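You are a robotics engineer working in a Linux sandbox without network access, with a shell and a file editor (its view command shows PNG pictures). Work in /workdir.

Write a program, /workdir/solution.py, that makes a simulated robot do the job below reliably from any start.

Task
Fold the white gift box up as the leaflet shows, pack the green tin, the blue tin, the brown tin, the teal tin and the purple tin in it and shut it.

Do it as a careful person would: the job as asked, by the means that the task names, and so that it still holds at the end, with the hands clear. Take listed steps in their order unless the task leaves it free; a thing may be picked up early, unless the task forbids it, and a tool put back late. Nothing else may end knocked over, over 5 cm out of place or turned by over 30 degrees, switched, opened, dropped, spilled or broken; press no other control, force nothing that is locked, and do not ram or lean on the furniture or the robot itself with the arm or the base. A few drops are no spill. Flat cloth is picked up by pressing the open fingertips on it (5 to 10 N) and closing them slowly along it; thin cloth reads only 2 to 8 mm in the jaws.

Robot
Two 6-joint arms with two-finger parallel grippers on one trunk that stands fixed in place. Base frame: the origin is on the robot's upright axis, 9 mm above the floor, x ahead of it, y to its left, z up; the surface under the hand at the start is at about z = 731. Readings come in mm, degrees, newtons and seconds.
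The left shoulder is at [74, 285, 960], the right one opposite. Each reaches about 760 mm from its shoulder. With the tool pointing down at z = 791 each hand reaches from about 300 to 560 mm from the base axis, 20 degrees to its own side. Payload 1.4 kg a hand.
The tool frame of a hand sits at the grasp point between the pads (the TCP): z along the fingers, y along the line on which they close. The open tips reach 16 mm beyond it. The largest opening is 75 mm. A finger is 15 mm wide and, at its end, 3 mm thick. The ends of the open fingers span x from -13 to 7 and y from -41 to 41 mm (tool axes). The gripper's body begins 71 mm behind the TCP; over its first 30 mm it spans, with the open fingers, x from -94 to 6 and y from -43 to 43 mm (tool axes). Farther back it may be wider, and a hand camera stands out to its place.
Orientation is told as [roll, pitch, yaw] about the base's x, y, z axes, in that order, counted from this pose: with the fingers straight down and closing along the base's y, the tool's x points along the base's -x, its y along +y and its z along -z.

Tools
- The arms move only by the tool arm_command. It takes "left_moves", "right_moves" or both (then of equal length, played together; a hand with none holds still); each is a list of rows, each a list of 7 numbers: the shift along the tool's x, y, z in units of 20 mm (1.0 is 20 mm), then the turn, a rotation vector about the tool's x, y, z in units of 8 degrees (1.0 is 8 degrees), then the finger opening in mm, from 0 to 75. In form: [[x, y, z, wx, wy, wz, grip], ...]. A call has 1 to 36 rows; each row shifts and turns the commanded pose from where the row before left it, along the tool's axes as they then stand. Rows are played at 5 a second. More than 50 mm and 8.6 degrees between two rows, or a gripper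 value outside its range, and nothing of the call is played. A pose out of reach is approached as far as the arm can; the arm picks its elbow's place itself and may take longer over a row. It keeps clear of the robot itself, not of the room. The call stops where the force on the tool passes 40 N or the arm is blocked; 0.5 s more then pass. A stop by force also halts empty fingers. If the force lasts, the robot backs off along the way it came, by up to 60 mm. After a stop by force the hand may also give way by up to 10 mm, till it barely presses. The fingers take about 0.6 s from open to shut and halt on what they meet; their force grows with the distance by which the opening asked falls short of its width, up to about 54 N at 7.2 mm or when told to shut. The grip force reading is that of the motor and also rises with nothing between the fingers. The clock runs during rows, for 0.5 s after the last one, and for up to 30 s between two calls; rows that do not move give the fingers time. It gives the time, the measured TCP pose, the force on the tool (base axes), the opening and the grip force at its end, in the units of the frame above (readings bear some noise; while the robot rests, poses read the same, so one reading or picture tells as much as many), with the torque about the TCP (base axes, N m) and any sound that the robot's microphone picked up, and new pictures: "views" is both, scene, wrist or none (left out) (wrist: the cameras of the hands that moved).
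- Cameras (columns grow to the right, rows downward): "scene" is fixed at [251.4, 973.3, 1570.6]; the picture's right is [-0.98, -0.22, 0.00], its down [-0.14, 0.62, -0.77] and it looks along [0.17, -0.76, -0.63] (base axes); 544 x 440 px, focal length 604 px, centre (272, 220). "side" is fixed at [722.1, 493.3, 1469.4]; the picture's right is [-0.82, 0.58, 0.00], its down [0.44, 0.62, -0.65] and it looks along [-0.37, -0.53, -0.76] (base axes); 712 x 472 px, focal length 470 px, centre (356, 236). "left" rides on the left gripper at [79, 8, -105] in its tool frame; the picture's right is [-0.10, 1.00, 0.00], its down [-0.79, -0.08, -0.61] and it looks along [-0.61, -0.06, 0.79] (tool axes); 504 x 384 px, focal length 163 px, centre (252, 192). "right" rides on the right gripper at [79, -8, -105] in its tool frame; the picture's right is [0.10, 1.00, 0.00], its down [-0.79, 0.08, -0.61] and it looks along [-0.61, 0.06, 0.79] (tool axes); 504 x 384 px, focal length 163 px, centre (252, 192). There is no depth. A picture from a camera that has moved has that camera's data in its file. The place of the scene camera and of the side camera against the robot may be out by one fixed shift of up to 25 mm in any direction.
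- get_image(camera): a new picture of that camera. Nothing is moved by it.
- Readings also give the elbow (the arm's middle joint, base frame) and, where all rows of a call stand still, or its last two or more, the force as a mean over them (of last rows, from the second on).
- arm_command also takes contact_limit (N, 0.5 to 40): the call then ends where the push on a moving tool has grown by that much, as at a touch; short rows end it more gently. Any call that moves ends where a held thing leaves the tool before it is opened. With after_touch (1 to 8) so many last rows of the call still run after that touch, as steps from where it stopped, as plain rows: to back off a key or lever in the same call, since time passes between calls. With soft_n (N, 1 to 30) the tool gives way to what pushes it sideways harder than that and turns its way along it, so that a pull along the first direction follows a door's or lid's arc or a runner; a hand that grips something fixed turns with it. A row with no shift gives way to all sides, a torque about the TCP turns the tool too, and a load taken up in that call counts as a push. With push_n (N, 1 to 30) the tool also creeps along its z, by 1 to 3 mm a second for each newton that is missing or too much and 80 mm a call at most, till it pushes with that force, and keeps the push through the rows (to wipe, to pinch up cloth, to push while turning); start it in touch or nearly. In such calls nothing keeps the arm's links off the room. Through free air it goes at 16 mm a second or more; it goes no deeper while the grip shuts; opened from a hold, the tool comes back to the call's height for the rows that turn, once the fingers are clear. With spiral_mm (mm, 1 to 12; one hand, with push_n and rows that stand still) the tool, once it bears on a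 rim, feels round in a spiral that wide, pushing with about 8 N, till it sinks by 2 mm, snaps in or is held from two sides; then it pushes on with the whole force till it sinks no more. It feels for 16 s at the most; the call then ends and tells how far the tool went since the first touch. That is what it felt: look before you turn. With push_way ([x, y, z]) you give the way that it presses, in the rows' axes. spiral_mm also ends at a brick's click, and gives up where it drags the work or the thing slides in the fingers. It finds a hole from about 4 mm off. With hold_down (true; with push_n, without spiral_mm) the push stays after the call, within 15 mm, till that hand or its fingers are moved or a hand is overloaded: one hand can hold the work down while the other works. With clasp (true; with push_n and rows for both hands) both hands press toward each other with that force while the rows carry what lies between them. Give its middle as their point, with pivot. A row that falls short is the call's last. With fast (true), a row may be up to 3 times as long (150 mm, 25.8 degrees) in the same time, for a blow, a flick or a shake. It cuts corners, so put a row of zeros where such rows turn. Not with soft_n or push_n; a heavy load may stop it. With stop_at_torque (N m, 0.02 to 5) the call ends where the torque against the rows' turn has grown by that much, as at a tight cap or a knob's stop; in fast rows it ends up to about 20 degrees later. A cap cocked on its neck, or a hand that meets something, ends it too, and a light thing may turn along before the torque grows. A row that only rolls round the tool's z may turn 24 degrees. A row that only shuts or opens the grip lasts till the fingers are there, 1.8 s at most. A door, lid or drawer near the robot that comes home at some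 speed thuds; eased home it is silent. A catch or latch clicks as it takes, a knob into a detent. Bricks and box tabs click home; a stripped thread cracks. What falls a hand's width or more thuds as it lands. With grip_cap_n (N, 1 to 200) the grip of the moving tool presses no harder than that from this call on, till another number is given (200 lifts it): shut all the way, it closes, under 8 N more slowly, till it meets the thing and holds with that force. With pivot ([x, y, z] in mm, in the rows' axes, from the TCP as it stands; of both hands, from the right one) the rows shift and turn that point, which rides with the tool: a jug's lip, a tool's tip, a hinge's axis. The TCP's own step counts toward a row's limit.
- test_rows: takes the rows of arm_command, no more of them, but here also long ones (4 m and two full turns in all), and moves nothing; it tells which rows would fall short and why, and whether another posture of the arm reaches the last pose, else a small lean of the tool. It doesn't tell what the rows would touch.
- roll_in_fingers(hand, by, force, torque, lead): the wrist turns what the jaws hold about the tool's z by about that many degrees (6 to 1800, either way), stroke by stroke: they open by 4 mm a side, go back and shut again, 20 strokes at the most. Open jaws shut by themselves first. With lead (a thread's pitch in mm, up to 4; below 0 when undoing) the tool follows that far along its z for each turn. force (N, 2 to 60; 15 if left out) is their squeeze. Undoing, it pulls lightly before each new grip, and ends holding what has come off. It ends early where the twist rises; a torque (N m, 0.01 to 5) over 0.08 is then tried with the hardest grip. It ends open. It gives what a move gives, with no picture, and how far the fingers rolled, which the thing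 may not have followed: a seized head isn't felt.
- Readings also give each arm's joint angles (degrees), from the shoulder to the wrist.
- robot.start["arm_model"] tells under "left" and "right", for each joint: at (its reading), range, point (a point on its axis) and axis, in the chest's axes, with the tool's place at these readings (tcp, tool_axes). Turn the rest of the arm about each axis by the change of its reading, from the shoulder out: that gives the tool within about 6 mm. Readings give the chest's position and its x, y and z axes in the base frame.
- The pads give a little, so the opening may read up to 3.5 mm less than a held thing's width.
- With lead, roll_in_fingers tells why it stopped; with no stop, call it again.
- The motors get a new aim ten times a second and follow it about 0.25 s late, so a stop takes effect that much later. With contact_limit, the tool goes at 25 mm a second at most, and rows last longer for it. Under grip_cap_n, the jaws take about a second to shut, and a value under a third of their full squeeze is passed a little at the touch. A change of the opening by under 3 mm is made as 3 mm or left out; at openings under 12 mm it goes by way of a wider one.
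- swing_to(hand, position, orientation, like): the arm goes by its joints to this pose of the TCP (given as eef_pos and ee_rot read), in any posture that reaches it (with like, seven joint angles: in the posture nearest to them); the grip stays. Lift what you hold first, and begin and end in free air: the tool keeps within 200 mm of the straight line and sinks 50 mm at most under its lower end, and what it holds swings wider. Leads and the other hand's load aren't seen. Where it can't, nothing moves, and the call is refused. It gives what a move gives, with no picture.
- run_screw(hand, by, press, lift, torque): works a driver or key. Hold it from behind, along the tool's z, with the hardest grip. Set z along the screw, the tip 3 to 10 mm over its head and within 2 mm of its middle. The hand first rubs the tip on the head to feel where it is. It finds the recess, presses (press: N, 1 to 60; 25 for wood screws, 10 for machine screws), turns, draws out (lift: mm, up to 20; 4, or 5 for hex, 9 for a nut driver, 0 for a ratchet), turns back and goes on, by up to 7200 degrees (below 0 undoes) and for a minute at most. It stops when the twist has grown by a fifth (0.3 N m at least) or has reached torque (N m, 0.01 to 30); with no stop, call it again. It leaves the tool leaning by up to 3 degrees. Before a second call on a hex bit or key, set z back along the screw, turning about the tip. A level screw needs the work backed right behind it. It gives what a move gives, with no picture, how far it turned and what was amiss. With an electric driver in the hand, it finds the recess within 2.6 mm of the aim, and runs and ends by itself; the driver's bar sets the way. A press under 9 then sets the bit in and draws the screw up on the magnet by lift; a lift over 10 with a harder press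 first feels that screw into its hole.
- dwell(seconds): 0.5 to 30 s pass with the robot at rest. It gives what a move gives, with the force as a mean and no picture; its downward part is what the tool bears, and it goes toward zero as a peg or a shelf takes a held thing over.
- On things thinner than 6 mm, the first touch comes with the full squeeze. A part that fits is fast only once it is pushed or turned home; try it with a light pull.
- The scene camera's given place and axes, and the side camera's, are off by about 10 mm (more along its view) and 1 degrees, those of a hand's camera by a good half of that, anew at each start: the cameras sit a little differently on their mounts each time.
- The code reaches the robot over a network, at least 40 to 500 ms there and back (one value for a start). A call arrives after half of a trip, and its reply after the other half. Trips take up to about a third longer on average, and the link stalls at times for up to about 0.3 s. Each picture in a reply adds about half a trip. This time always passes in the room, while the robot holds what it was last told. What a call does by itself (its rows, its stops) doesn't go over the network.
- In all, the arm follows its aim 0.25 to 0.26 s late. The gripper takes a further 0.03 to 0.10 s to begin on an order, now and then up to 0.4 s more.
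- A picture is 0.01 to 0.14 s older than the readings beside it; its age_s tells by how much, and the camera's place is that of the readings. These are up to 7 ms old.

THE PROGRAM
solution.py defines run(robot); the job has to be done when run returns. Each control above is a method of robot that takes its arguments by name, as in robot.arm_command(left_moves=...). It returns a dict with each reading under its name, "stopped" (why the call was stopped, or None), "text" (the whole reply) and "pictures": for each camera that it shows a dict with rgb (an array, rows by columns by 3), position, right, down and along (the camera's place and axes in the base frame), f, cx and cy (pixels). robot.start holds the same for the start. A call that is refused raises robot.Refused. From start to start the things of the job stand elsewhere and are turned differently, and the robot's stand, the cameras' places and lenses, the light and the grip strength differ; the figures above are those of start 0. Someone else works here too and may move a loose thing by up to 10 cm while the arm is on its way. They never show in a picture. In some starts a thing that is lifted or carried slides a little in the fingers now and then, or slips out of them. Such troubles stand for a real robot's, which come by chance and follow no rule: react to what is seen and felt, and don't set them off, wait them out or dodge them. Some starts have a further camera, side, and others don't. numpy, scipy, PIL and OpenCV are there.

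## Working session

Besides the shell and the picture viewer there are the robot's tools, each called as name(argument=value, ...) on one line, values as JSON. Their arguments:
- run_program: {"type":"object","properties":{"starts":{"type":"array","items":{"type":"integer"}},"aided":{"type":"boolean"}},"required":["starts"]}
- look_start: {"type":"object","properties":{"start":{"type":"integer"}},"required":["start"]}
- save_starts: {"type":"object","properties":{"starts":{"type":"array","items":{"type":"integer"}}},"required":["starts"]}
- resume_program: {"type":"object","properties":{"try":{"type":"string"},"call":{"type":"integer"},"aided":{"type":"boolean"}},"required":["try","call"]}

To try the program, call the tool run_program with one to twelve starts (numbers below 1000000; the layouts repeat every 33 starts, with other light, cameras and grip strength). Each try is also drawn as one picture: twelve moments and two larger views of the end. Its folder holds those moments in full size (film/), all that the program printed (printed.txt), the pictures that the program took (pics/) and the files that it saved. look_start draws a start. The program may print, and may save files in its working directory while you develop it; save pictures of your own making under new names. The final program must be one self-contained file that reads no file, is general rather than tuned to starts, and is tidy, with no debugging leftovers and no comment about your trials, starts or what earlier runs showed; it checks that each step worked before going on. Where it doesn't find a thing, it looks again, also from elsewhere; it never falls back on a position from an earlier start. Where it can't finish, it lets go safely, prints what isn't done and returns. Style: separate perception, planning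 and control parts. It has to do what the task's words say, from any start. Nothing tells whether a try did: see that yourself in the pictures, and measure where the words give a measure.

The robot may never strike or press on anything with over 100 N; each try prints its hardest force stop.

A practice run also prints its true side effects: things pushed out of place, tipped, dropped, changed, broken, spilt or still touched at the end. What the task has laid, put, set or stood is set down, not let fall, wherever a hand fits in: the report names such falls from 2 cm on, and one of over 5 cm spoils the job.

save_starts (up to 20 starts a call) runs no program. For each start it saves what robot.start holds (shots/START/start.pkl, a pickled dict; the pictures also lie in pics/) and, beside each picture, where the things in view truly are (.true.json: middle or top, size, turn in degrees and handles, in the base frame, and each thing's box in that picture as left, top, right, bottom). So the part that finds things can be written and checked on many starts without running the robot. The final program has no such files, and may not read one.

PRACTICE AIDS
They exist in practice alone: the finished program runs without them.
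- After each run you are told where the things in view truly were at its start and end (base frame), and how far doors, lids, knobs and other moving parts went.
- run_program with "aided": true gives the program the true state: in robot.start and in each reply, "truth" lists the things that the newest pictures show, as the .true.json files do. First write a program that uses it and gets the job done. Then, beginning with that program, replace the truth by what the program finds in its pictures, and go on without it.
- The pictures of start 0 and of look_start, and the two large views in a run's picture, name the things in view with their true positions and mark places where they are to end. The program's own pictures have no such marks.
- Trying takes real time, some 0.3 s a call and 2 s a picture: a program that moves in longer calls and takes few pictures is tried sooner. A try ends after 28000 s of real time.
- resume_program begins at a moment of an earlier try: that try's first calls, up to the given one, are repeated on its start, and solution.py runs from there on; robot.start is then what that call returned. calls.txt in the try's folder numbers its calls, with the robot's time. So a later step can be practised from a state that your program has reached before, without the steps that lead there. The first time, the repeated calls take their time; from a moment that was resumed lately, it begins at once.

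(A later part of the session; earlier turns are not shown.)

```bash
cd /workdir && cat src/e_strokes.py
```

```text
# Strokes. Each function gives the options for the working hand and, where the box has to be
# held, for the other one. Card keeps only two thirds of a bend, so folds are overbent and held.

SET_TIME, SIDE_PUSH, SIDE_PLACES = 10, 6.5, (-60, -30, 0, 30, 60)
OPPOSITE = {"side+": "side-", "side-": "side+"}


def press_marks(point, spot, gap, force, clear_of=({},)):
    """Come down on a point and bear on it while the creases take these angles."""
    down = Mark(point, spot, gap, stride=5)
    return ([down.but(point=down.point + 18 * EZ, stride=15), down]
            + ending([down.but(force=-load * EZ) for load in (3, 6)], "feel" if point[2] == CARD else None)
            + [down.but(force=-load * EZ) for load in np.linspace(6, force, 4)[1:]]
            + [down.but(force=-force * EZ, angles=angles) for angles in clear_of])


def holds(points, gap, force, touching, clear_of=({},), facings=range(-120, 141, 20), cost=lambda x, y: 0.0):
    """Ways to pin a flat panel to the bench with the fingertips."""
    poses = attitudes(facings, (0, 20, 34, 42), (0,) if gap else (-25, -12, 0, 12, 25),
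                      lambda _, pitch, roll: (np.hypot(pitch, 1.3 * roll) / 45) ** 4 + pitch / 300)
    return [Option(press_marks((x, y, CARD), (5 if gap else 2, 0, FINGER_END), gap, force, clear_of), poses, touching,
                   cost(x, y), y=y, away=(0, 0, 72)) for x, y in points]


def tray_holds(force, clear_of=({},), cost=lambda x, y: 0.0):
    return holds(product((-45, 0, 45), (-45, -20, 10, 35)), 0, force, ["floor"], clear_of, range(-90, 121, 30), cost)


def out_of_line(choice, helper):
    return (abs(choice.y - helper.y) / 80) ** 3


def pad_options(script, axis, **details):
    """Strokes for the pad of the outer finger, with the jaws lying across a crease."""
    options = []
    for way in (1, -1):
        poses = attitudes(azimuth(way * axis) + vec(0, -9, 9), (0, 15, 30, 42), [-6 * way],
                          lambda facing, pitch, _: (pitch / 80) ** 2 + abs(facing - azimuth(way * axis)) / 15)
        side = np.sign(poses[0][0][:, 1] @ np.cross(EZ, axis))
        options.append(Option(script(side), poses, script=partial(script, side), **details))
    return options


def landing(at):
    """Come down beside an edge and feel for the bench; `at` gives the mark for a height and a downward force."""
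    return ([at(12, 0).but(stride=15, then="settle"), at(5, 0), at(0, 0), at(0, 3), at(0, 6).but(then="feel"), at(0, 3)])


def edge_lift(pivot, axis, length, push, top, side, skew=0.0):
    """Press a pad against an edge that lies flat and raise it by friction, which leaves a crease
    bent a little: enough for a finger to get under its panel afterwards."""
    def at(radius, angle, inward=0.0, upward=0.0, above=0.0):
        out, up = turn(axis, angle) @ np.cross(EZ, axis), turn(axis, angle) @ EZ
        return Mark(pivot + radius * out + above * EZ, finger_spot(side, 70, 6), 70,
                    inward * (skew / 245 * EY - out) + upward * up)

    angles = np.r_[1, np.linspace(3, top, int(length * np.radians(top) / 12) + 4)]
    return (landing(lambda above, down: at(length + 14, 0, 0, -down, above))
            + [at(length + 6, 0, 1, -3), at(length, 0, push / 2, -3)]
            + [at(length, 0, push, -down) for down in (3, 3, 3, 2.5, 2, 1.5, 1, 0.5, 0, 0)]
            + ending([at(length, angle, push, 200 / length * min(1, angle / 12)) for angle in angles], SET_TIME)
            + [at(length, angle, 0.7 * push) for angle in angles[:1:-2]]
            + [at(length + 14, 3), at(length + 14, 3, above=60)])


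def side_mark(name, y, side, skew, angle, force=0.0, out=0.0, above=0.0, down=0.0):
    """The outer finger's pad against a side wall."""
    panel = PANELS[name]
    outward = np.cross(EZ, panel.axis)
    lap, gap = np.interp(angle, (30, 80), (9, 13)), np.interp(angle, (30, 90), (65, 25))
    edge = turn(panel.axis, angle) @ ((43.5 - lap * (angle >= 90)) * outward - 1.5 * EZ) - lap * (angle < 90) * EZ
    point = np.maximum(panel.hinge + y * EY + edge, (-1e3, -1e3, 0)) + out * outward + above * EZ
    return Mark(point, finger_spot(side, gap, 6), gap, angles={name: angle},
                force=force * (turn(panel.axis, max(angle, 75)) @ EZ + skew / 200 * EY) - down * EZ)


def pinch_lift(name, y, *_):
    """Pinch a side wall that stands and lift the floor by it about the opposite crease."""
    panel = PANELS[name]

    def at(tilt, gap=CARD, above=0.0):
        foot = panel.hinge * (-1, 1, 1) + turn(panel.axis, tilt) @ (panel.hinge * (2, 0, 0))
        return Mark(foot + (0, y, 24 + above), (4, 0, FINGER_END), gap, min(1, tilt / 12) * turn(panel.axis, tilt) @ EZ,
                    shut=gap == CARD, angles={name: 84})

    tilts = np.linspace(0, 50, 9)
    return ([at(0, 60).but(then="settle")] + [at(0, gap) for gap in (40, 25, 15, 8)] + ending([at(0)] * 3, "gripped")
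            + ending([at(tilt) for tilt in tilts], SET_TIME) + [at(tilt) for tilt in tilts[::-1]]
            + [at(0, 70)] * 2 + [at(0, 70, 50)])


def loosen_side(name, angles):
    """Pin a side wall and tilt the rest of the blank up about its crease."""
    panel, opposite = PANELS[name], OPPOSITE[name]
    options = [option for y in SIDE_PLACES for option in pad_options(
        partial(pinch_lift, opposite, y) if angles[opposite] > 40 else
        partial(edge_lift, vec(panel.hinge[0], y, 0), -panel.axis, 226.5, 8.5, 43), -panel.axis, y=y)]
    return options, holds([(np.sign(panel.hinge[0]) * 110, y) for y in SIDE_PLACES], 20, 20, PANELS,
                          facings=(-120, -90, -60, -30, 30, 60, 90, 120), cost=lambda x, y: (y / 150) ** 2), out_of_line


def raise_side(name, angles):
    """Sweep a side wall in over the floor as far as it goes. One that has been bent before yields more easily at first."""
    first, goal = angles[name], 145

    def push(angle):
        share = np.interp(first, (20, 50), (1, 0.3)) + (angle - first) / (0.5 * first + 13)
        return SIDE_PUSH * min(1, share) + 1.5 * (angle > 125)

    def script(y, side, skew=0.0):
        at = partial(side_mark, name, y, side, skew)
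        down = 1.5 * (at(first).point[2] < 2)
        return (landing(partial(at, first, 0, 14))[:6 if down else 3]
                + [at(first, push(first) * share, down=down) for share in (0.15, 0.5, 1)]
                + ending([at(angle, push(angle)) for angle in np.linspace(first, goal, 13)[1:]], 2 * SET_TIME)
                + [at(angle, SIDE_PUSH * max(0, 1 - k / 5)) for k, angle in enumerate(np.linspace(goal, 72, 8))]
                + [at(72, above=45)])

    options = [option for y in SIDE_PLACES for option in pad_options(partial(script, y), PANELS[name].axis, y=y)]
    low = angles[OPPOSITE[name]] < 30
    points = product(-np.sign(PANELS[name].hinge[0]) * (vec(78) if low else vec(62, 48)), SIDE_PLACES)
    return options, holds(points, 20, 20, ["floor"] + [OPPOSITE[name]] * int(low), [{name: 90}],
                          (-120, -90, -60, -40, 40, 60, 90, 120)), out_of_line


def fold_ear(name, angles, goal=135):
    """Push an ear round with the shut fingertips."""
    panel, first = PANELS[name], max(angles[name], 0)
    across, along = np.sign(panel.hinge[:2])

    def at(angle, force=0.0, out=0.0, above=0.0):
        frame = panel_frames({**angles, name: angle})[name]
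        point, face = apply(frame, panel.hinge + 39 * np.cross(EZ, panel.axis) - 1.5 * EZ), frame[:3, 2]
        point[2] = np.interp(angle, (20, 70), (10, 20)) + above
        return Mark(point - out * face, TIPS, 0, force * face, angles={name: angle}, against=face)

    marks = ([at(first, out=12).but(stride=15)] + ending([at(angle, 1) for angle in np.linspace(first, goal, 12)], 8)
             + [at(angle) for angle in np.linspace(goal, 65, 6)] + [at(65, above=55)])
    turns, costs = attitudes(along * np.arange(15, 136, 15), (15, 0, -15, -30),
                             cost=lambda facing, pitch, _: (pitch / 50) ** 2 + ((abs(facing) - 90) / 100) ** 2)
    poses = np.concatenate([turn(EY, across * lean) @ turns for lean in (0, 15)]), np.r_[costs + 0.3, costs]
    return [Option(marks, poses)], holds(product((-40, 0), (-160, -115, 0, 115, 160)), 60, 16,
                                         ["floor", "front", "rim", "inner", "back", "lid"],
                                         cost=lambda x, y: abs(y + 115 * along) / 600 + abs(x) / 400)


def floor_holds(farthest=60):
    return holds([(0, y) for y in (15, 30, 45, 60, 115, 160) if y <= farthest], 40, 22, ["floor", "back", "lid"])


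def loosen_front(_):
    return pad_options(partial(edge_lift, vec(0, -HALF_DEPTH, 0), -EX, 90.5, 10, 45), -EX), floor_holds()


def hem_mark(x, side, front, rim, inner, force=(0, 0), gap=0.0, lean=25, shift=(0, 0), **more):
    """The inner fingertip on the outside of the inner wall, near the end of a tab."""
    angles = dict(front=front, rim=rim, inner=inner)
    point = apply(panel_frames(angles)["inner"], (x, -179, 0)) + (0, *shift)
    return Mark(point, finger_spot(side, gap + CARD, 4), gap, (0, *force), swing=turn(EX, lean), angles=angles, stride=8, **more)


def hem_options(script):
    return [Option(script(partial(hem_mark, x, side)), attitudes([facing], (0, 10, 20, 32), cost=lambda _, pitch, __: (pitch / 60) ** 2),
                   hover=110) for x in (-50, 50) for facing, side in ((0, 1), (180, -1))], floor_holds()


def raise_front(angles):
    """Scoop the loosened front wall up, stand it against the ears and bend its top in."""
    def script(at):
        def behind(front, out=3, force=(2.5, 0)):
            mark = at(front, angles["rim"], angles["inner"], force, shift=(-out, -6 * cos(front) - 3))
            return mark.but(point=np.maximum(mark.point, (-1e3, -1e3, 1.5)), stride=15)

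        outside = behind(angles["front"], 28)
        return (landing(lambda above, down: outside.but(point=outside.point * (1, 1, 0) + above * EZ, force=-down * EZ))
                + [behind(angles["front"], out, (0, 0)) for out in (28, 28, 14, 3)]
                + [behind(front) for front in np.linspace(angles["front"] + 10, 80, 6)]
                + ending([at(91, rim, 10, (6 * cos(rim + 25), -6 * sin(rim + 25))) for rim in (15, 25, 35, 45, 52)], SET_TIME)
                + [at(80, 50, 6, (1, -2)), at(62, 40, 3), at(54, 37, 3, shift=(-15, 0)), at(54, 37, 3, shift=(-15, 35))])

    return hem_options(script)


def bend_rim(angles):
    """Pinch the inner wall and turn it in with the front wall drawn clear of the ears. That bends the wall's top
    past square, without which it would spring the tabs out of their slots."""
    first, bent, rest = vec(angles["front"], angles["rim"], angles["inner"]), vec(22, 103, 10), vec(42, 62, 2)

    def at(front, rim, inner, gap=CARD, out=0.0, load=0.0):
        now = dict(front=front, rim=rim, inner=inner)
        return Mark(apply(panel_frames(now)["inner"], (0, -166, CARD / 2)), (4, 0, FINGER_END + out), gap, load * vec(0, -1, -4.5),
                    swing=turn(EX, 90 - front - rim - inner), torque=-0.15 * load * EX, angles=now, shut=gap == CARD, stride=12)

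    marks = ([at(*first, 50, 35), at(*first, 50).but(then="settle")] + [at(*first, gap) for gap in (30, 15, 8)]
             + ending([at(*first)] * 2, "gripped")
             + ending([at(*first + share * (bent - first), load=min(1, 3 * share)) for share in np.linspace(0, 1, 12)], SET_TIME)
             + [at(*rest + share * (bent - rest), load=share) for share in np.linspace(1, 0, 6)] + [at(*rest, 30), at(*rest, 30, 45)])
    return [Option(marks, attitudes((0, 180), (0, 10, 20, 32), cost=lambda _, pitch, __: (pitch / 60) ** 2))], floor_holds(160)


def roll_front(angles):
    """Roll the wall's top and the inner wall over the ears, clasp the two walls and draw the tabs down into their slots.
    The wall is kept short of upright till its top holds the ears down, or it would push them under the inner wall."""
    first = vec(angles["front"], angles["rim"], angles["inner"])

    def script(at):
        def clasp(height, gap, down=0.0):
            return at(90, 90, 90, (1, -down), gap, 0).but(point=vec(at(0, 0, 0).point[0], gap - HALF_DEPTH, height), stride=5)

        bent = np.maximum(first, (72, 74, 5))
        marks = [at(*first, gap=30, shift=(-14, 5)).but(then="settle")]
        marks += [at(*first + share * (bent - first), share * vec(1, -2.5), 30 + 28 * share) for share in np.linspace(0, 1, 5)]
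        marks += [at(77, 84, 8, (0, -5), 60), at(80, 92, 10, (0, -7), 60, 20).but(then=1)]
        marks += [at(90, rim, inner, (push, -down), gap, lean) for rim, inner, push, down, gap, lean in
                  ((88, 10, 3, 7, 52, 14), (85, 8, 6, 6, 44, 12), (72, 4, 7, 2, 42, 20), (64, 3, 7, 0, 42, 27), (64, 3, 7, 0, 42, 27),
                   (76, 6, 7, 3, 43, 20), (88, 12, 5, 7, 45, 12), (88, 25, 3, 8, 46, 6), (88, 40, 2.5, 9, 44, 0), (88, 55, 2.5, 9, 41, 0))]
        marks += [clasp(14, gap, down) for gap, down in ((37, 7), (33, 5), (28, 3), (23, 2), (18, 1), (13, 1), (9, 1), (9, 1))]
        marks += ending([clasp(12, 9, down) for down in np.linspace(3, 18, 6)], SET_TIME)
        marks += [clasp(12, 9, down) for down in (12, 8, 5)] + [clasp(12, 9, down).but(gap=gap) for gap, down in ((20, 4), (60, 0))]
        return marks + [clasp(100, 9).but(gap=60, stride=20)]

    return hem_options(script)


def press_rim(_):
    """Press the top of the front wall down, with the fingertips lying across it, till the tabs click into the floor."""
    turns, costs = attitudes((-120, -105, -90, -75, -60, 60, 75, 90, 105, 120), [0], cost=lambda facing, *_: cos(facing) ** 2)
    poses = np.concatenate([turn(EY, -lean) @ turns for lean in (0, 12, 24)]), np.r_[costs, costs + 0.3, costs + 0.9]

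    def script(x):
        def at(height, force=0.0):
            return Mark((x, -91.5, height), TIPS, 0, force * vec(0, 0.04, -1), stride=4 if height < 50 else 20)

        return ([at(62).but(then="settle")] + ending([at(47, force) for force in np.arange(0, 30.1, 1.5)], 3)
                + [at(47, force) for force in (24, 18, 12, 6, 0)] + [at(100)])

    return [Option(script(x), poses, hover=90) for x in (-50, 0, 50)],


def loosen_lid(_):
    script = partial(edge_lift, vec(0, HALF_DEPTH, 0), EX, 261.5, 3.5, 42)
    return pad_options(script, EX), tray_holds(25, cost=lambda x, y: ((y - 40) / 120) ** 2 + (x / 120) ** 2)


def raise_back(angles):
    """Scoop the flap up, pinch it and pull the back wall upright by the lid."""
    b0, l0 = angles["back"], angles["lid"]

    def script(x, side):
        def at(back, lid, gap, pull=0.0, lean=45.0, lap=28, aside=0):
            edge = apply(panel_frames(dict(back=back, lid=lid))["lid"], (x, 358, 0))
            chord = unit(edge - (x, HALF_DEPTH, 0))
            return Mark(edge, finger_spot(side, gap - 2 * aside, 2, FINGER_END - lap), gap,
                        pull * chord + (not aside) * np.cross(EX, chord), swing=turn(EX, -lean),
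                        angles=dict(back=back, lid=lid), shut=gap == CARD, stride=15)

        b1, l1 = max(13, b0), max(32, l0)
        lean = 90 - b1 - l1
        marks = [at(b0, l0, 60, 0, lean, -35, 22), at(b0, l0, 60, 0, lean, aside=8)]
        marks += [at(*row, 0, lean) for row in (*np.linspace((b0, l0, 60), (b1, l1, 40), 4),
                                                *np.linspace((b1, l1, 30), (b1, l1, 4), 4))]
        marks += ending([at(b1, l1, CARD, 0, lean)] * 2, "gripped")
        pulled = [(b1 + 1, 31, 2), (b1 + 3, 30, 3)] + [(back, 28, 4) for back in np.linspace(b1 + 7, 92, 14)]
        marks += ending([at(back, lid, CARD, pull, 90 - lid - back * 8 / 9) for back, lid, pull in pulled], SET_TIME)
        marks += [at(back, lid, CARD, 0, 90 - back - lid) for back, lid in np.linspace((85, 28), (45, 21), 7)]
        return marks + [at(45, 21, 30, 0, 24, lap, 13) for lap in (28, -25)]

    options = [Option(script(x, side), attitudes([facing], (0, 15, 25, 32, 40)), cost=abs(x) / 100)
               for x in (-35, 0, 35) for facing, side in ((0, 1), (180, -1))]
    return options, tray_holds(28, [dict(back=90, lid=33)], lambda x, y: ((y - 40) / 80) ** 2)


def twist_marks(name, angles, point, first, goal, rise, torque, way_in, ignoring=None):
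    """Pinch a panel of the lid and turn it about its crease, while the lid comes up by `rise` degrees."""
    def at(angle, risen=0.0, gap=CARD, out=0.0, lag=0.0, twisting=0.0):
        bent = {"back": angles["back"] + 0.4 * risen, "lid": angles["lid"] + 0.6 * risen, name: angle - lag}
        axes = panel_frames({**bent, name: angle})[name][:3, :3]
        return Mark(apply(panel_frames(bent)[name], point), (0, 0, FINGER_END + out), gap, swing=axes, shut=gap == CARD,
                    angles={**bent, **(ignoring or {})}, torque=twisting * axes @ PANELS[name].axis, stride=12)

    ahead, rest = first - angles[name], 0.6 * goal
    return ([at(first, gap=60, out=way_in, lag=ahead), at(first, gap=60, lag=ahead).but(then="settle")]
            + [at(first, gap=CARD + 45 * share, lag=ahead * share) for share in np.linspace(1, 0.1, 6)]
            + ending([at(first)] * 2, "gripped")
            + ending([at(*row, twisting=torque) for row in np.linspace((first, 0), (goal, rise), 20)], SET_TIME)
            + [at(*row) for row in np.linspace((goal, rise), (rest, 0), 8)]
            + [at(rest, gap=24), at(rest, gap=24, out=way_in + 5)])


def pinch_attitudes(ways_in, inward, cost):
    """Hands that come along these ways in a panel's plane with their cameras toward `inward`."""
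    turns = [np.column_stack([x, np.cross(z, x), z]) for z in ways_in for x in (np.cross(EZ, z), np.cross(z, EZ))
             if x @ inward > -0.6]
    return np.array(turns), np.array([cost(axes[:, 2]) for axes in turns])


def fold_wing(name, angles, goal=158):
    outward = np.cross(EZ, PANELS[name].axis)
    poses = pinch_attitudes([-cos(slant) * EY - sin(slant) * outward for slant in range(10, 41, 5)], -outward,
                            lambda z: (z @ outward + 0.47) ** 2 * 5)
    point = (WING_HINGE + 25) * outward + vec(0, LID_HINGE + 150, CARD / 2)
    return [Option(twist_marks(name, angles, point, angles[name] + ahead, goal, rise, 0.2, 75, {"flap": -40}), poses,
                   cost=ahead / 100 + 0.2 * (rise == 0)) for ahead in (0, 25, 50) for rise in (0, 15, 30)], tray_holds(15)


def fold_flap(angles, goal=135):
    options = []
    for end, ahead, rise in product((-1, 0, 1), (0, 20, 40, 55), (-5, -18)):
        slants = range(10, 61, 10) if end else range(50, 131, 10)
        poses = pinch_attitudes([-cos(slant) * (end or 1) * EX - sin(slant) * EY for slant in slants], -EY, lambda z: 0)
        point = vec(48 * end, FLAP_HINGE + (18 if end else 12), CARD / 2)
        options.append(Option(twist_marks("flap", angles, point, angles["flap"] + ahead, goal, rise, 0.1, 45), poses,
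                              cost=ahead / 100 + 0.6 * abs(end)))
    return options, tray_holds(15)


def push_lid(angles):
    """Push the lid over from behind, ending with one finger on the back wall and one on the lid."""
    def at(back, lid, along, force, gap=0, out=0):
        frame = panel_frames(dict(back=back, lid=lid))["lid"]
        return Mark(apply(frame, (0, LID_HINGE + along, -out)), (-1, -gap / 2 - 1, FINGER_END), gap, force * frame[:3, 2],
                    angles=dict(back=back, lid=lid), stride=12)

    slack = np.clip(angles["lid"] - 18, 0, 30)
    rows = [(60, 26 + slack, 165, 0.5), (72, 30 + slack, 100, 1, 30), (82, 32 + slack, 60, 1.5, 50),
            (90, 42 + slack / 2, 42, 2, 50), (90, 55 + slack / 5, 40, 3, 50)]
    rows = [row for row in rows[:-1] if row[0] + row[1] > angles["back"] + angles["lid"]] + rows[-1:]
    first = at(angles["back"], angles["lid"], rows[0][2], 0, *rows[0][4:], out=22)
    poses = attitudes((-12, 0, 12), (0, 15, 30), [-50], lambda facing, pitch, _: abs(facing) / 30 + (pitch / 80) ** 2)
    return [Option([first] + [at(*row) for row in rows], poses, away=(0, 45, 25))]


def tuck_flap():
    """Bring the lid down with one finger while the other one pushes the flap in behind the front wall,
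    then press the lid's front edge home."""
    def at(lid, gap, lean, inward=0.0, down=1.2, then=None):
        bent = dict(back=90, lid=lid)
        frame = panel_frames(bent)["lid"]
        return Mark(apply(frame, (0, FLAP_HINGE - np.interp(lid, (35, 45), (20, 27)), 0)), finger_spot(1, gap, -1), gap,
                    frame[:3, :3] @ (0, -inward, down), swing=turn(EX, lean), angles=bent, stride=10,
                    support=lid < 70, then=then)

    marks = [at(35, OPEN, 0, 0, 0, "settle"), at(45, OPEN, 0, 0, 0), at(55, OPEN, 5), at(62, OPEN, 12, then="arrived"),
             at(72, 60, 22, then="arrived")]
    marks += ending([at(72, gap, 22, inward) for gap, inward in np.linspace((46, 0), (27, 3), 7)], 1)
    marks += [at(76, 27, 26, 3), at(81.5, 27, 31, 3, 2, "arrived"), at(83, 36, 15, 0, 2), at(84, 60, 0, 0, 2),
              at(86, 60, -4, 0, 2, "alone")]
    marks += ending([at(91, 60, -4, 0, force) for force in (2, 4, 6, 8, 10, 12)], SET_TIME)
    marks += [at(90, 60, -4, 0, force) for force in (8, 4, 0)] + [at(lid, OPEN, -4, 0, 0) for lid in (80, 65, 50, 35)]
    return [Option(marks, attitudes([0], (0, 15, 30), cost=lambda _, pitch, __: (pitch / 40) ** 2))]


def shut_lid(angles):
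    return tuck_flap(), push_lid(angles)


def slide_marks(point, gap, force, slide, moves_box):
    """Bear on a thing with the fingertips and slide it over the bench."""
    marks = press_marks(point, (4, 0, FINGER_END), gap, force)
    carries = [blend(np.eye(4), slide, share) for share in np.linspace(0, 1, 14)]
    drag = 0.28 * force * unit(apply(slide, point) - point)

    def at(carry, load, above=0):
        moved = dict(carry=carry, point=point + above * EZ) if moves_box else dict(point=apply(carry, point + above * EZ))
        return marks[-1].but(force=load, stride=12, **moved)

    return (marks + [at(carry, drag - force * EZ) for carry in carries]
            + [at(slide, -force * share * EZ) for share in (1, 0.5, 0)] + [at(slide, 0 * EZ, 60)])


def slide_blank(slide):
    """One hand on the lid and one on the front end slide the flat blank."""
    poses = attitudes(range(-60, 91, 15), (0, 20, 35, 46), cost=lambda _, pitch, __: (pitch / 50) ** 2)
    flat = ["floor", "front", "rim", "inner", "back", "lid"]
    return [[Option(slide_marks(vec(x, y, CARD), 50, 6, slide, True), poses, flat, abs(x) / 150)
             for x in (-45, 0, 45) for y in places] for places in ((-165, -118, -50), (180, 240, 295))]


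def carry_tray(slide):
    """Take the tray by a wall and move it."""
    def script(x, y, thickness):
        def at(height, gap, share=0.0, shut=False):
            return Mark((x, y, height), (0, 0, FINGER_END), gap, shut=shut, carry=blend(np.eye(4), slide, share), stride=20)

        return ([at(18, 40).but(then="settle"), at(18, thickness)] + ending([at(18, thickness, 0, True)] * 2, "gripped")
                + [at(21, thickness, share, True) for share in np.linspace(0, 1, 12)]
                + [at(18, thickness, 1, True)] * 2 + [at(18, 40, 1), at(95, 40, 1)])

    walls = [(x, -93, 10, (0, 180), 0.3) for x in (-30, 0, 30)]
    walls += [(side * HALF_WIDTH, y, CARD, (90, -90), 0) for side in (1, -1) for y in (-40, 0)]
    return [Option(script(x, y, thickness), attitudes(facings, (0, 15, 30, 42)), cost=cost, hover=90)
            for x, y, thickness, facings, cost in walls]


def carry_tin(start, goal, over_wall):
    """Take a tin from one place of its foot to another, keeping it level and low."""
    def script(turned, start):
        def at(share, height, gap, stride=30):
            return Mark(start + share * (goal - start) + (16 + height) * EZ, (-2, 0, 8), gap,
                        swing=turn(EZ, share * turned), stride=stride)

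        def height(share):
            near = np.abs(start + share * (goal - start))[:2].max() < HALF_DEPTH + 85
            return 12 + (WALL + CARD if near and over_wall else TIN_HEIGHT)

        return ([at(0, 28, OPEN).but(then="settle"), at(0, 0, OPEN, 12), at(0, 0, 54, 12)]
                + ending([at(0, 0, 44)] * 3, "gripped")
                + ending([at(share, height(share), 44) for share in np.linspace(0, 1, 13)] + [at(1, 32, 44)], "settle")
                + ending([at(1, 8, 44, 12), at(1, -1, 44, 4)], "gripped") + [at(1, 0, 60)] * 2 + [at(1, 75, 60, 20)])

    poses = attitudes(range(-120, 121, 15), (-15, 0, 15, 30, 42))
    return [Option(script(turned, start), poses, ["floor"], abs(turned) / 200, hover=90, goal=goal,
                   script=partial(script, turned)) for turned in (0, -40, 40, -80, 80)]


def drag_tin(start, shift, cost):
    """Draw a tin that is too far off for a grip nearer by its top."""
    def script(short, start):
        return slide_marks(start + TIN_HEIGHT * EZ + short * unit(shift), 20, 5, pose(None, shift), False)

    poses = attitudes(range(-60, 61, 10), (15, 30, 42, 50, 55), (-12, 0, 12))
    return [Option(script(short, start), poses, ["floor"], cost + short / 10, hover=60, goal=start + shift,
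                   script=partial(script, short)) for short in (3, 10)]
```

```bash
cd /workdir && cat src/e_tsteps.py src/g_job.py
```

```text
# The order of the folds, and where the box and the tins have to be for them.

class Step:
    """One fold: its strokes, the angles that it should leave (the first must reach `least`), the angles to try
    when reading them, a place (x, y, yaw) of the box that suits the arms, and the steps that prepare for it."""

    def __init__(self, label, strokes, leaves, least, scans, suits, *needs):
        self.label, self.strokes, self.leaves, self.least = label, strokes, leaves, least
        self.scans, self.suits, self.needs, self.clicks = scans, suits, needs, 0

    def done(self, angles, clicks):
        return angles[next(iter(self.leaves))] >= self.least and clicks >= self.clicks


def scan(name, first, last, step=2):
    return [{name: angle} for angle in np.arange(first, last, step)]


def lid_scan(backs, lids):
    return [dict(back=back, lid=slope - back) for back in backs for slope in np.arange(0, 186, 1.5)
            if lids[0] <= slope - back <= lids[1]]


def folding_steps():
    tray, lid, wings, last = (400, 70, 8), (400, 130, 5), (400, 20, 42), (400, 30, 0)
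    ears = ("front ear+", "front ear-", "back ear+", "back ear-")
    standing, locked = lid_scan(range(0, 71, 5), (0, 45)), {name: 90 for name in (*OPPOSITE, *ears[:2])}
    fronts = [dict(front=front, rim=rim, inner=inner) for front, rim, inner in
              [(90, 82, 98), *product(range(0, 76, 5), (0, 25, 50), (0, 35, 70))]]
    steps = []

    def add(*details):
        steps.append(Step(*details))
        return steps[-1]

    def add_side(name, loosening):
        return add(f"raising {name}", partial(raise_side, name), {name: 80}, 73, [scan(name, 0, 100)], tray, loosening)

    first = add("loosening side+", partial(loosen_side, "side+"), {"side+": 12, "side-": 1}, 6,
                [scan("side+", 0, 40), scan("side-", 0, 60)], tray)
    second = add("loosening side-", partial(loosen_side, "side-"), {"side-": 12, "side+": 60}, 6,
                 [scan("side+", 0, 90), scan("side-", 0, 40)], tray, add_side("side+", first))
    add_side("side+", first)
    add_side("side-", second)
    for name in ears:
        add(f"folding {name}", partial(fold_ear, name), {name: 82}, 55, [scan(name, -12, 120, 3)], tray)
    loosening = add("loosening the front wall", loosen_front, {"front": 10}, 5, [scan("front", 0, 30, 1)], tray)
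    raising = add("raising the front wall", raise_front, dict(front=55, rim=22, inner=2), 32, [fronts], tray, loosening)
    bending = add("bending the wall's top in", bend_rim, dict(rim=62, front=42, inner=2), 50, [fronts], tray, raising)
    rolling = add("rolling the front wall over", roll_front, {**fronts[0], **locked}, 82, [fronts], tray, bending)
    add("pressing the tabs home", press_rim, {**fronts[0], **locked}, 82, [fronts], tray, rolling).clicks = 2
    loosening = add("loosening the lid", loosen_lid, {"lid": 10}, 4, [scan("lid", 0, 30, 1)], lid)
    raising = add("raising the back wall", raise_back, {"back": 42, "lid": 20}, 22, [standing], lid, loosening)
    for name in ("wing+", "wing-"):
        add(f"folding {name}", partial(fold_wing, name), {name: 93, "back": 40, "lid": 16}, 87,
            [standing, scan(name, -12, 130, 3), standing], wings, raising)
    add("folding the flap", fold_flap, {"flap": 80, "back": 38, "lid": 14}, 68,
        [standing, scan("flap", -12, 125, 3), standing], last)
    add("shutting the lid", shut_lid, {"back": 88, "lid": 92}, 82,
        [lid_scan(range(28, 90, 5), (10, 94))], last, *steps[-3:])
    return steps


def plan_step(planner, step):
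    """The strokes of the working hand and of the helping one, if any, and their cost."""
    lid = apply(planner.box, np.vstack([PANELS["wing-"].outline, PANELS["flap"].outline]))
    if planner.angles["back"] < 20 and lid[:, 0].min() < Planner.TRUNK[0][1][0] + 10:
        raise OutOfReach("the lid lies under the robot's chest")
    options, *helping = step.strokes(planner.angles)
    return planner.best_pair(options, *helping) if helping else planner.best_alone(options)


def step_cost(planner, step):
    with suppress(OutOfReach):
        return plan_step(planner, step)[2]
    return 14.0


def box_body(edges, angles):
    """Points all over the box, in its own axes."""
    frames = panel_frames(angles)
    rims = [apply(frame, edges.points[edges.panel == index][::4]) for index, frame in enumerate(frames.values())]
    return np.vstack(rims + [apply(frames[name], PANELS[name].outline.mean(0) + square_grid(50, 50)) for name in ("floor", "lid")])


def placed(places, points):
    """Points of the box at each of several places (x, y, z, yaw)."""
    ahead, left = heading(places[:, 3:]), heading(places[:, 3:] + 90)
    return places[:, None, :3] + points[:, :1] * ahead + points[:, 1:2] * left + points[:, 2:] * EZ


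def better_place(scene, steps):
    """A place of the box where these steps can be made, above all the first. Gives its pose,
    the tins that are in the way, and the points that they have to keep clear of."""
    estimator, bench, colours = scene.estimator, scene.bench, list(scene.loose)
    here, angles = estimator.part("place"), estimator.angles()
    places = here + np.array(list(product(range(-180, 181, 20), range(-300, 301, 25), [0], range(-72, 73, 8))))
    unsuited = (((places[:, [0, 1, 3]] - steps[0].suits) / (60, 110, 17)) ** 2).sum(1)
    places, unsuited = places[unsuited < 9], unsuited[unsuited < 9]
    body = box_body(estimator.edges, angles)
    fingers = vec(0, -205 if angles["front"] < 45 else -135, 0) + np.outer((-45, 0, 45), EX)

    def gaps(at, points):
        points = placed(at, points)
        room = np.minimum(bench.room(points), block_distance(points, *Planner.TRUNK[0]) - 10).min(1)
        return np.column_stack([room] + [np.linalg.norm(points - scene.loose[colour], axis=-1).min(1) - TIN_RADIUS
                                         for colour in colours])

    shares = np.linspace(0, 1, 7)
    on_the_way = np.min([gaps(here + share * (places - here), body) for share in shares[1:]], 0)
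    blocked = on_the_way < np.minimum(10, gaps(here[None], body) - 3)
    blocked[:, 1:] |= gaps(places, fingers)[:, 1:] < 10
    on_bench = bench.inset(placed(places, square_grid(85, 85))).min(1) > 0
    effort = 0.8 * blocked[:, 1:].sum(1) + np.linalg.norm((places - here) / (300, 300, 1, 120), axis=1)
    order, best = np.where(on_bench & ~blocked[:, 0], unsuited + 1.5 * effort, np.inf), (np.inf, None)
    for tried in range(40):
        index = order.argmin()
        if np.isinf(order[index]) or best[0] < 0.8 + 0.2 * tried:
            break
        box, bent, total = pose(turn(EZ, places[index, 3]), places[index, :3]), angles, effort[index]
        moved = list(compress(colours, blocked[index, 1:]))
        for step, weight in zip(steps, [3] + [2 if len(steps) <= 4 else 0.5] * len(steps)):
            if total < best[0]:
                total += weight * max(0, step_cost(Planner(scene, moved, box, bent), step) - EASY)
                bent = {**bent, **step.leaves}
        if total < best[0]:
            with suppress(OutOfReach):
                total += max(0, box_move(Planner(scene, moved), box)[2] - EASY)
                best = min(best, (total, index))
        order += 2 * np.exp(-(((places - places[index]) / (30, 50, 1, 11)) ** 2).sum(1))
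        order[index] = np.inf
    if best[1] is None:
        raise OutOfReach("there is no better place for the box")
    goal = places[best[1]]
    swept = np.vstack([*placed(here + np.outer(shares, goal - here), body), *placed(goal[None], fingers)])
    return pose(turn(EZ, goal[3]), goal[:3]), list(compress(colours, blocked[best[1], 1:])), swept


def box_move(planner, goal):
    """The strokes of one hand, or of both, that bring the box to a pose, and their cost."""
    slide = inverse(planner.box) @ goal
    if planner.angles["front"] < 82:
        return planner.best_pair(*slide_blank(slide))
    return planner.best_alone(carry_tray(slide))


def tin_parking(scene, colour, swept, near):
    """A stroke that sets a tin down on a free spot near a point, clear of the swept points."""
    bench, planner = scene.bench, Planner(scene, [colour])
    spots = apply(bench.frame, square_grid(20, 600))
    spots = spots[(bench.inset(spots) > 40) & (bench.room(spots) > 42) & (spots[:, 0] > 220)]
    spots = spots[np.argsort(np.linalg.norm(spots - near, axis=1))]
    to_box = inverse(planner.box)
    for points, room in ((swept * (1, 1, 0), 60), (np.reshape(scene.tins(), (-1, 3)) * (1, 1, 0), 72)):
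        spots = spots[np.linalg.norm(spots[:, None] * (1, 1, 0) - points, axis=-1).min(1) > room]
    while len(spots):
        choices = planner.rank(carry_tin(*apply(to_box, [scene.loose[colour], spots[0]]), planner.angles["side+"] > 45), keep=1)
        if choices and choices[0].cost < FAIR:
            return choices[0]
        spots = spots[np.linalg.norm(spots - spots[0], axis=1) > 50]
    raise OutOfReach(f"there is nowhere to put the {colour} tin")


def free_spots(packed):
    """The spots of the floor that are left, each shifted as little as the tins beside it call for."""
    spots = []
    for spot in TIN_SPOTS:
        near = spot + square_grid(2, 8)
        for taken in packed.values():
            near = near[np.linalg.norm(near - taken, axis=1) > 2 * TIN_RADIUS + 7]
        if len(near):
            spots.append(near[np.linalg.norm(near - spot, axis=1).argmin()])
    return spots


def tin_drag(scene, colour):
    """A stroke that draws a tin toward the robot over bare bench or, within the box, onto a free spot."""
    planner, start, options = Planner(scene, [colour]), scene.loose[colour], []
    inside = apply(inverse(planner.box), start)
    if np.abs(inside).max() < HALF_WIDTH:
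        return planner.best([option for spot in free_spots(scene.packed)
                             for option in drag_tin(inside, (spot - inside) * (1, 1, 0), np.linalg.norm(spot - inside) / 30)])
    hindrances = np.vstack([planner.tins, np.c_[apply(planner.box, square_grid(48, 96)), np.full(25, 15)]])
    for direction, length in product(range(105, 256, 15), (40, 80, 130)):
        shift = length * heading(direction)
        way = start + np.outer(np.linspace(0, 1, 9), shift)
        room = np.minimum(scene.bench.room(way), sphere_gaps(way[:, None], vec(0), hindrances))
        if room.min() > min(TIN_RADIUS + 8, room[0] - 3) and scene.bench.inset(way[-1]) > 40:
            gain = np.subtract(*[min(np.linalg.norm((end - arm.base)[:2]) for arm in planner.arms.values())
                                 for end in way[[0, -1]]])
            options += drag_tin(inside, shift @ planner.box[:3, :3], (130 - gain) / 60 + np.exp((TIN_RADIUS - room[-1]) / 25))
    return planner.best(options)


def tin_packing(scene, colour):
    """A stroke that sets a tin on a free spot of the floor or, where none does, one that brings it within reach."""
    planner = Planner(scene, [colour])
    start = apply(inverse(planner.box), scene.loose[colour])
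    choices = planner.rank([option for spot in free_spots(scene.packed) for option in carry_tin(start, spot, True)], keep=1)
    choices = [choice for choice in choices if choice.cost < FAIR]
    if not choices:
        return tin_drag(scene, colour)
    return min(choices, key=lambda choice: choice.cost + (choice.goal[0] + choice.goal[1] / 2) / 150)


def lookouts(planner, target, spots):
    """Options that put the fingertips on one of these spots (base axes, the first preferred)
    with a point in clear view of the hand's camera."""
    options, to_box = [], inverse(planner.box)
    for spot in spots:
        sight = target - spot
        facing, pitch = azimuth(sight), np.clip(azimuth((120 - sight[2], np.hypot(*sight[:2]) + 80)) - 25, 0, 30)
        poses = attitudes(facing * vec(1, 0.7, 0.3), pitch * vec(1, 0.5, 0),
                          cost=lambda f, p, _: abs(f - facing) / 80 + (pitch - p) / 40)
        options.append(Option([Mark(apply(to_box, spot), TIPS, OPEN, swing=to_box[:3, :3])], poses, (),
                              np.linalg.norm(spot - spots[0]) / 150))
    return options


def resting_place(planner, hand, eyes, others):
    """Where a hand waits: aside, with the box in view, and hiding little of it from the fixed cameras."""
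    side = 1 if hand == "left" else -1
    spots = [vec(x, side * y + 20, planner.box[2, 3] + height) for height in (240, 330)
             for x, y in [*product((330, 270, 390), (390, 460, 310)), (200, 560), (130, 580)]]
    corners = np.vstack([apply(planner.box @ frame, PANELS[name].outline) for name, frame in panel_frames(planner.angles).items()])

    def cost(choice):
        centres, radii = planner.arms[hand].hull(choice.tools[-1], OPEN)
        return choice.cost + 12 * np.mean([behind_spheres(unit(corners - eye), centres - eye, radii) for eye in eyes])

    choices = planner.rank(lookouts(planner, apply(planner.box, (0, 15 + 75 * side, 0)), spots), [hand], others, keep=2)
    if not choices:
        raise Trouble(f"the {hand} hand has nowhere to wait")
    return min(choices, key=cost)


EASY, FAIR = 2.2, 3.2


class Job:
    """Makes the strokes one after another and checks what each has done."""

    ATTEMPTS, ZEALS = 4, (1, 1.15, 1, 0.85, 1.3, 1.1, 1)

    def __init__(self, robot):
        self.rig, self.cameras = Rig(robot), list(robot.start["pictures"])
        self.eyes = [vec(*picture["position"]) for name, picture in robot.start["pictures"].items() if name not in HANDS]
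        self.estimator = self.rig.estimator
        self.scene, self.steps = Scene(self.estimator), folding_steps()
        self.engaged, self.tried, self.setbacks, self.doing = [], [], {}, "looking for the box"

    def run(self):
        self.survey()
        for step in self.steps[:-1]:
            self.fold(step)
        self.pack()
        self.fold(self.steps[-1])

    # Looking

    def planner(self):
        return Planner(self.scene)

    def look(self, cameras, without=()):
        views = [self.rig.view(camera) for camera in cameras]
        for view in views:
            self.scene.follow_box(view, without)
        return views

    def survey(self):
        for facing in (0, 35, -35):
            if facing:
                self.rig.play({hand: [Aim(tool_at(apply(self.rig.tool(hand), TIPS), attitude(facing, 15), TIPS), OPEN)]
                               for hand in HANDS[:1]})
            views = [self.rig.view(camera) for camera in self.cameras]
            if self.scene.find_blank(views):
                break
        else:
            raise Trouble("the box is nowhere to be seen")
        self.scene.survey(views)
        for along in ((190, -200), (40, -340)):
            for hand, offset in zip(HANDS, along):
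                self.look_over(hand, apply(self.estimator.box(), offset * EY))
            self.scene.survey([self.rig.view(hand) for hand in HANDS])
        self.rest(*HANDS)
        self.scene.survey([self.rig.view(camera) for camera in self.cameras])

    def look_over(self, hand, point):
        """Bring a hand's camera to where it sees across the bench past a point."""
        across, planner = self.scene.bench.frame[:3, 0], self.planner()
        spots = [point + (x, y, height) for height, x, y in product((210, 290), (-30, 30, -90), (0, -70, 70, -140))]
        self.go_to(planner.best(lookouts(planner, point + 190 * across, spots), [hand], self.others()))

    def check(self, step, views):
        """Read off the pictures which angles a step has left."""
        views = views + self.look(self.cameras, step.scans[0][0])
        for trials in step.scans:
            self.scene.read_angles(views, trials)
        for view in views[-len(self.cameras):]:
            self.scene.follow_box(view)
        self.scene.follow_tins(views[-len(self.cameras):])

    # Moving

    def others(self):
        planner = self.planner()
        return {other_hand(hand): planner.spheres(hand, self.rig.commanded[hand], self.rig.tool(hand)) for hand in HANDS}

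    def go_to(self, choice):
        hand, aim = choice.hand, choice.hover.aim(choice.attitude).placed(self.estimator.box())
        now = self.rig.aim[hand]
        if steps_between(now.tool, aim.tool, 20, 6) > 1:
            way = self.planner().way(hand, now.tool, aim.tool, max(aim.gap, now.gap), self.others()[hand])
            self.rig.play({hand: [Aim(tool, aim.gap) for tool in way[2::3]] + [aim]})

    def rest(self, *hands):
        for hand in hands:
            self.go_to(resting_place(self.planner(), hand, self.eyes, self.others()))

    def approach(self, choice, without=()):
        """Go to where a stroke begins and make sure that the box is still where it was planned for."""
        before = self.estimator.box()
        self.go_to(choice)
        view = self.look([choice.hand], without)[0]
        if steps_between(before, self.estimator.box(), 25, 8) > 1:
            raise Trouble("the box has moved")
        return view

    def follow(self, choice, helper=None, partner=None, holding=False):
        """Lead a hand through its marks. A helper braces against its push; a partner moves along with it."""
        rig, paths = self.rig, {}
        movers, braced = [choice] + [partner] * bool(partner), helper and rig.aim[helper.hand]
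        self.engaged += movers
        self.tried = [(mover.hand, mover.tools[0]) for mover in movers]
        for marks in zip(*[[mover.hover] + mover.marks for mover in movers]):
            for mover, mark in zip(movers, marks):
                paths.setdefault(mover.hand, []).append(mark.aim(mover.attitude).placed(self.estimator.box()))
            mark, aim = marks[0], paths[choice.hand][-1]
            if helper:
                push = aim.force * (1, 1, 0)
                paths.setdefault(helper.hand, []).append(
                    Aim(braced.tool, braced.gap, braced.force - push / 2 if mark.support else -push))
            if mark.then:
                rig.play(paths, holding)
                paths = {}
            if mark.then == "settle":
                rig.settle(choice.hand)
            elif mark.then == "feel":
                for mover, mark in zip(movers, marks):
                    self.feel(mover, mark)
            elif mark.then == "arrived":
                print("     miss", rig.miss(choice.hand) @ self.estimator.box()[:3, :3])  # DEV
                if rig.miss(choice.hand) @ unit(aim.force) > 12:
                    raise Trouble("something is in the way")
            elif mark.then == "alone":
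                self.let_go(helper)
                helper = None
            elif mark.then == "gripped":
                if rig.gap(choice.hand) < aim.opening() + 0.8:
                    raise Trouble("there is nothing between the fingers")
            elif mark.then:
                rig.wait(mark.then)
        if paths:
            rig.play(paths)

    def feel(self, choice, mark):
        """Correct the height by fingertips that bear on the bench, going lower if they don't yet."""
        for _ in range(2):
            if self.estimator.feel(choice.hand, self.rig.joints(choice.hand), mark.spot, mark.point[2]) > -3:
                return
            self.rig.play({choice.hand: [mark.aim(choice.attitude).placed(self.estimator.box())]})

    def unload(self, hand):
        """Take the load off a hand where it is."""
        aim = self.rig.aim[hand]
        if aim.force.any():
            idle = Aim(self.rig.tool(hand), aim.gap, shut=aim.shut)
            self.rig.play({hand: [aim.toward(idle, share) for share in (0.4, 0.8, 1)]})

    def let_go(self, choice):
        hand, rig = choice.hand, self.rig
        self.unload(hand)
        aim, tool = rig.aim[hand], rig.tool(hand)
        gap = min(OPEN, rig.gap(hand) + 16) if rig.gap(hand) > aim.opening() + 0.8 or 0 < aim.gap < 15 else aim.gap
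        away = self.estimator.box()[:3, :3] @ choice.away if choice.away else -70 * tool[:3, 2]
        self.engaged = [other for other in self.engaged if other is not choice]
        rig.play({hand: [Aim(tool, aim.gap, shut=aim.shut), Aim(tool, gap, stride=8), Aim(pose(None, away) @ tool, gap, stride=15)]})

    def clear_hands(self, *first):
        engaged = self.engaged[::-1]
        for choice in engaged:
            self.unload(choice.hand)
        for choice in engaged:
            self.let_go(choice)
        self.rest(*dict.fromkeys([*first, *(choice.hand for choice in engaged), *HANDS]))

    def perform(self, choice, **how):
        self.follow(choice, **how)
        self.engaged = [other for other in self.engaged if other is how.get("helper")]

    # Folding

    def fold(self, step):
        """Try a step till it holds, each time in another way and with another push."""
        for zeal in (*self.ZEALS, None):
            if self.done(step):
                return
            for earlier in step.needs:
                self.fold(earlier)
            self.doing, self.scene.setbacks, views = step.label, self.setbacks.setdefault(step, []), []
            if zeal is None:
                raise Trouble("the fold doesn't hold")
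            try:
                self.make_room(step)
                views = self.make_strokes(step, zeal)
            except Trouble as trouble:
                print(f"{step.label}: {trouble}")
            self.estimator.expect_shift(4, 2)
            self.clear_hands()
            self.check(step, views)
            if not self.done(step):
                self.setbacks[step] += self.tried

    def done(self, step):
        return step.done(self.estimator.angles(), self.rig.clicks)

    def make_strokes(self, step, zeal):
        """Gives the picture that the working hand takes of its fold."""
        choice, helper, _ = plan_step(self.planner(), step)
        if hasattr(choice, "y"):
            choice.marks = choice.script(helper.y - choice.y)
        choice.marks = [mark.but(force=mark.force * (zeal, zeal, 1)) for mark in choice.marks]
        if helper:
            self.approach(helper)
            self.follow(helper)
        if step.strokes is shut_lid:
            self.expect(helper.marks[-1].angles, 6)
        self.approach(choice)
        self.perform(choice, helper=helper)
        self.expect(step.leaves, 6)
        self.unload(other_hand(choice.hand))
        views = self.look([choice.hand], step.scans[0][0])
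        self.rest(choice.hand)
        return views

    def expect(self, angles, spread):
        for name, angle in angles.items():
            self.estimator.expect_angle(name, angle, spread)

    def has_room(self, steps):
        """Whether the first of these steps can be made here, and with it those that work on the same part."""
        together = {loosen_front: 3, raise_front: 2, loosen_lid: 2}.get(steps[0].strokes, 1)
        angles = accumulate([step.leaves for step in steps], lambda bent, more: {**bent, **more}, initial=self.estimator.angles())
        return all(step_cost(Planner(self.scene, angles=bent), step) < FAIR for step, bent in zip(steps[:together], angles))

    def make_room(self, step):
        """Where a step is hard to make, move the box, and first the tins that are in its way."""
        alike = [later for later in self.steps[self.steps.index(step):] if later.suits == step.suits]
        if self.has_room(alike):
            return
        goal, colours, swept = better_place(self.scene, alike)
        for colour in colours:
            self.move_tin(colour, lambda: tin_parking(self.scene, colour, swept, self.scene.loose[colour]))
        for moves in range(4):
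            near = steps_between(self.estimator.box(), goal, 9, 3)
            if near == 1 or moves and near < 4 and self.has_room(alike):
                return
            choice, partner, _ = box_move(self.planner(), goal)
            for mover in filter(None, (choice, partner)):
                self.approach(mover)
            self.perform(choice, partner=partner)
            self.estimator.expect_shift(10, 4, goal)
            self.clear_hands(choice.hand)
            self.look(self.cameras)

    # Packing

    def move_tin(self, colour, plan):
        """Make a planned stroke on a tin once the hand's camera has seen it where the plan has it,
        and see where the stroke has left it."""
        scene = self.scene
        for _ in range(self.ATTEMPTS):
            choice, expected = plan(), scene.loose[colour]
            self.rest(other_hand(choice.hand))
            if not scene.sight_tin([self.approach(choice)], colour, expected + square_grid(5, 130)):
                break
            if colour in scene.packed:
                return
            if np.linalg.norm(scene.loose[colour] - expected) < 15:
                choice.marks = choice.script(apply(inverse(self.estimator.box()), scene.loose[colour]))
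                self.perform(choice, holding=True)
                goal = apply(self.estimator.box(), choice.goal)
                scene.note_tin(colour, goal)
                scene.sight_tin(self.look([choice.hand]), colour, goal + square_grid(5, 130))
                return
        raise Trouble(f"the {colour} tin isn't where it was")

    def search_tin(self, colour):
        """Look for a tin afresh, from where the hands wait and then from other places."""
        self.scene.note_tin(colour, None)
        self.scene.follow_tins(self.look(self.cameras))
        for hand, along in (("right", -200), ("right", 0), ("right", -340), ("left", 0), ("left", 190)):
            if colour in {**self.scene.loose, **self.scene.packed}:
                return
            with suppress(Trouble):
                self.rest(other_hand(hand))
                self.look_over(hand, apply(self.estimator.box(), (-40, along, 0)))
                self.scene.follow_tins(self.look(self.cameras))

    def pack(self):
        scene, failures = self.scene, dict.fromkeys(TIN_HUES, 0)
        for _ in range(len(TIN_HUES) * self.ATTEMPTS):
            if len(scene.packed) == len(TIN_HUES):
                return self.clear_hands()
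            front = apply(self.estimator.box(), (-40, -150, 0))
            colour = min((name for name in TIN_HUES if name not in scene.packed),
                         key=lambda name: 150 * failures[name] + np.linalg.norm(scene.loose.get(name, front) - front))
            self.doing, scene.setbacks = f"packing the {colour} tin", self.setbacks.setdefault(colour, [])
            try:
                if colour not in scene.loose:
                    raise Trouble("it is nowhere to be seen")
                self.move_tin(colour, partial(tin_packing, scene, colour))
            except Trouble as trouble:
                print(f"{self.doing}: {trouble}")
                failures[colour] += 1
                scene.setbacks += self.tried
                self.clear_hands()
                self.search_tin(colour)
        raise Trouble("it can't be got into the box")


def run(robot):
    job = Job(robot)
    try:
        job.run()
    except (Trouble, robot.Refused) as trouble:
        print(f"Not done from {job.doing} on: {trouble}")
```

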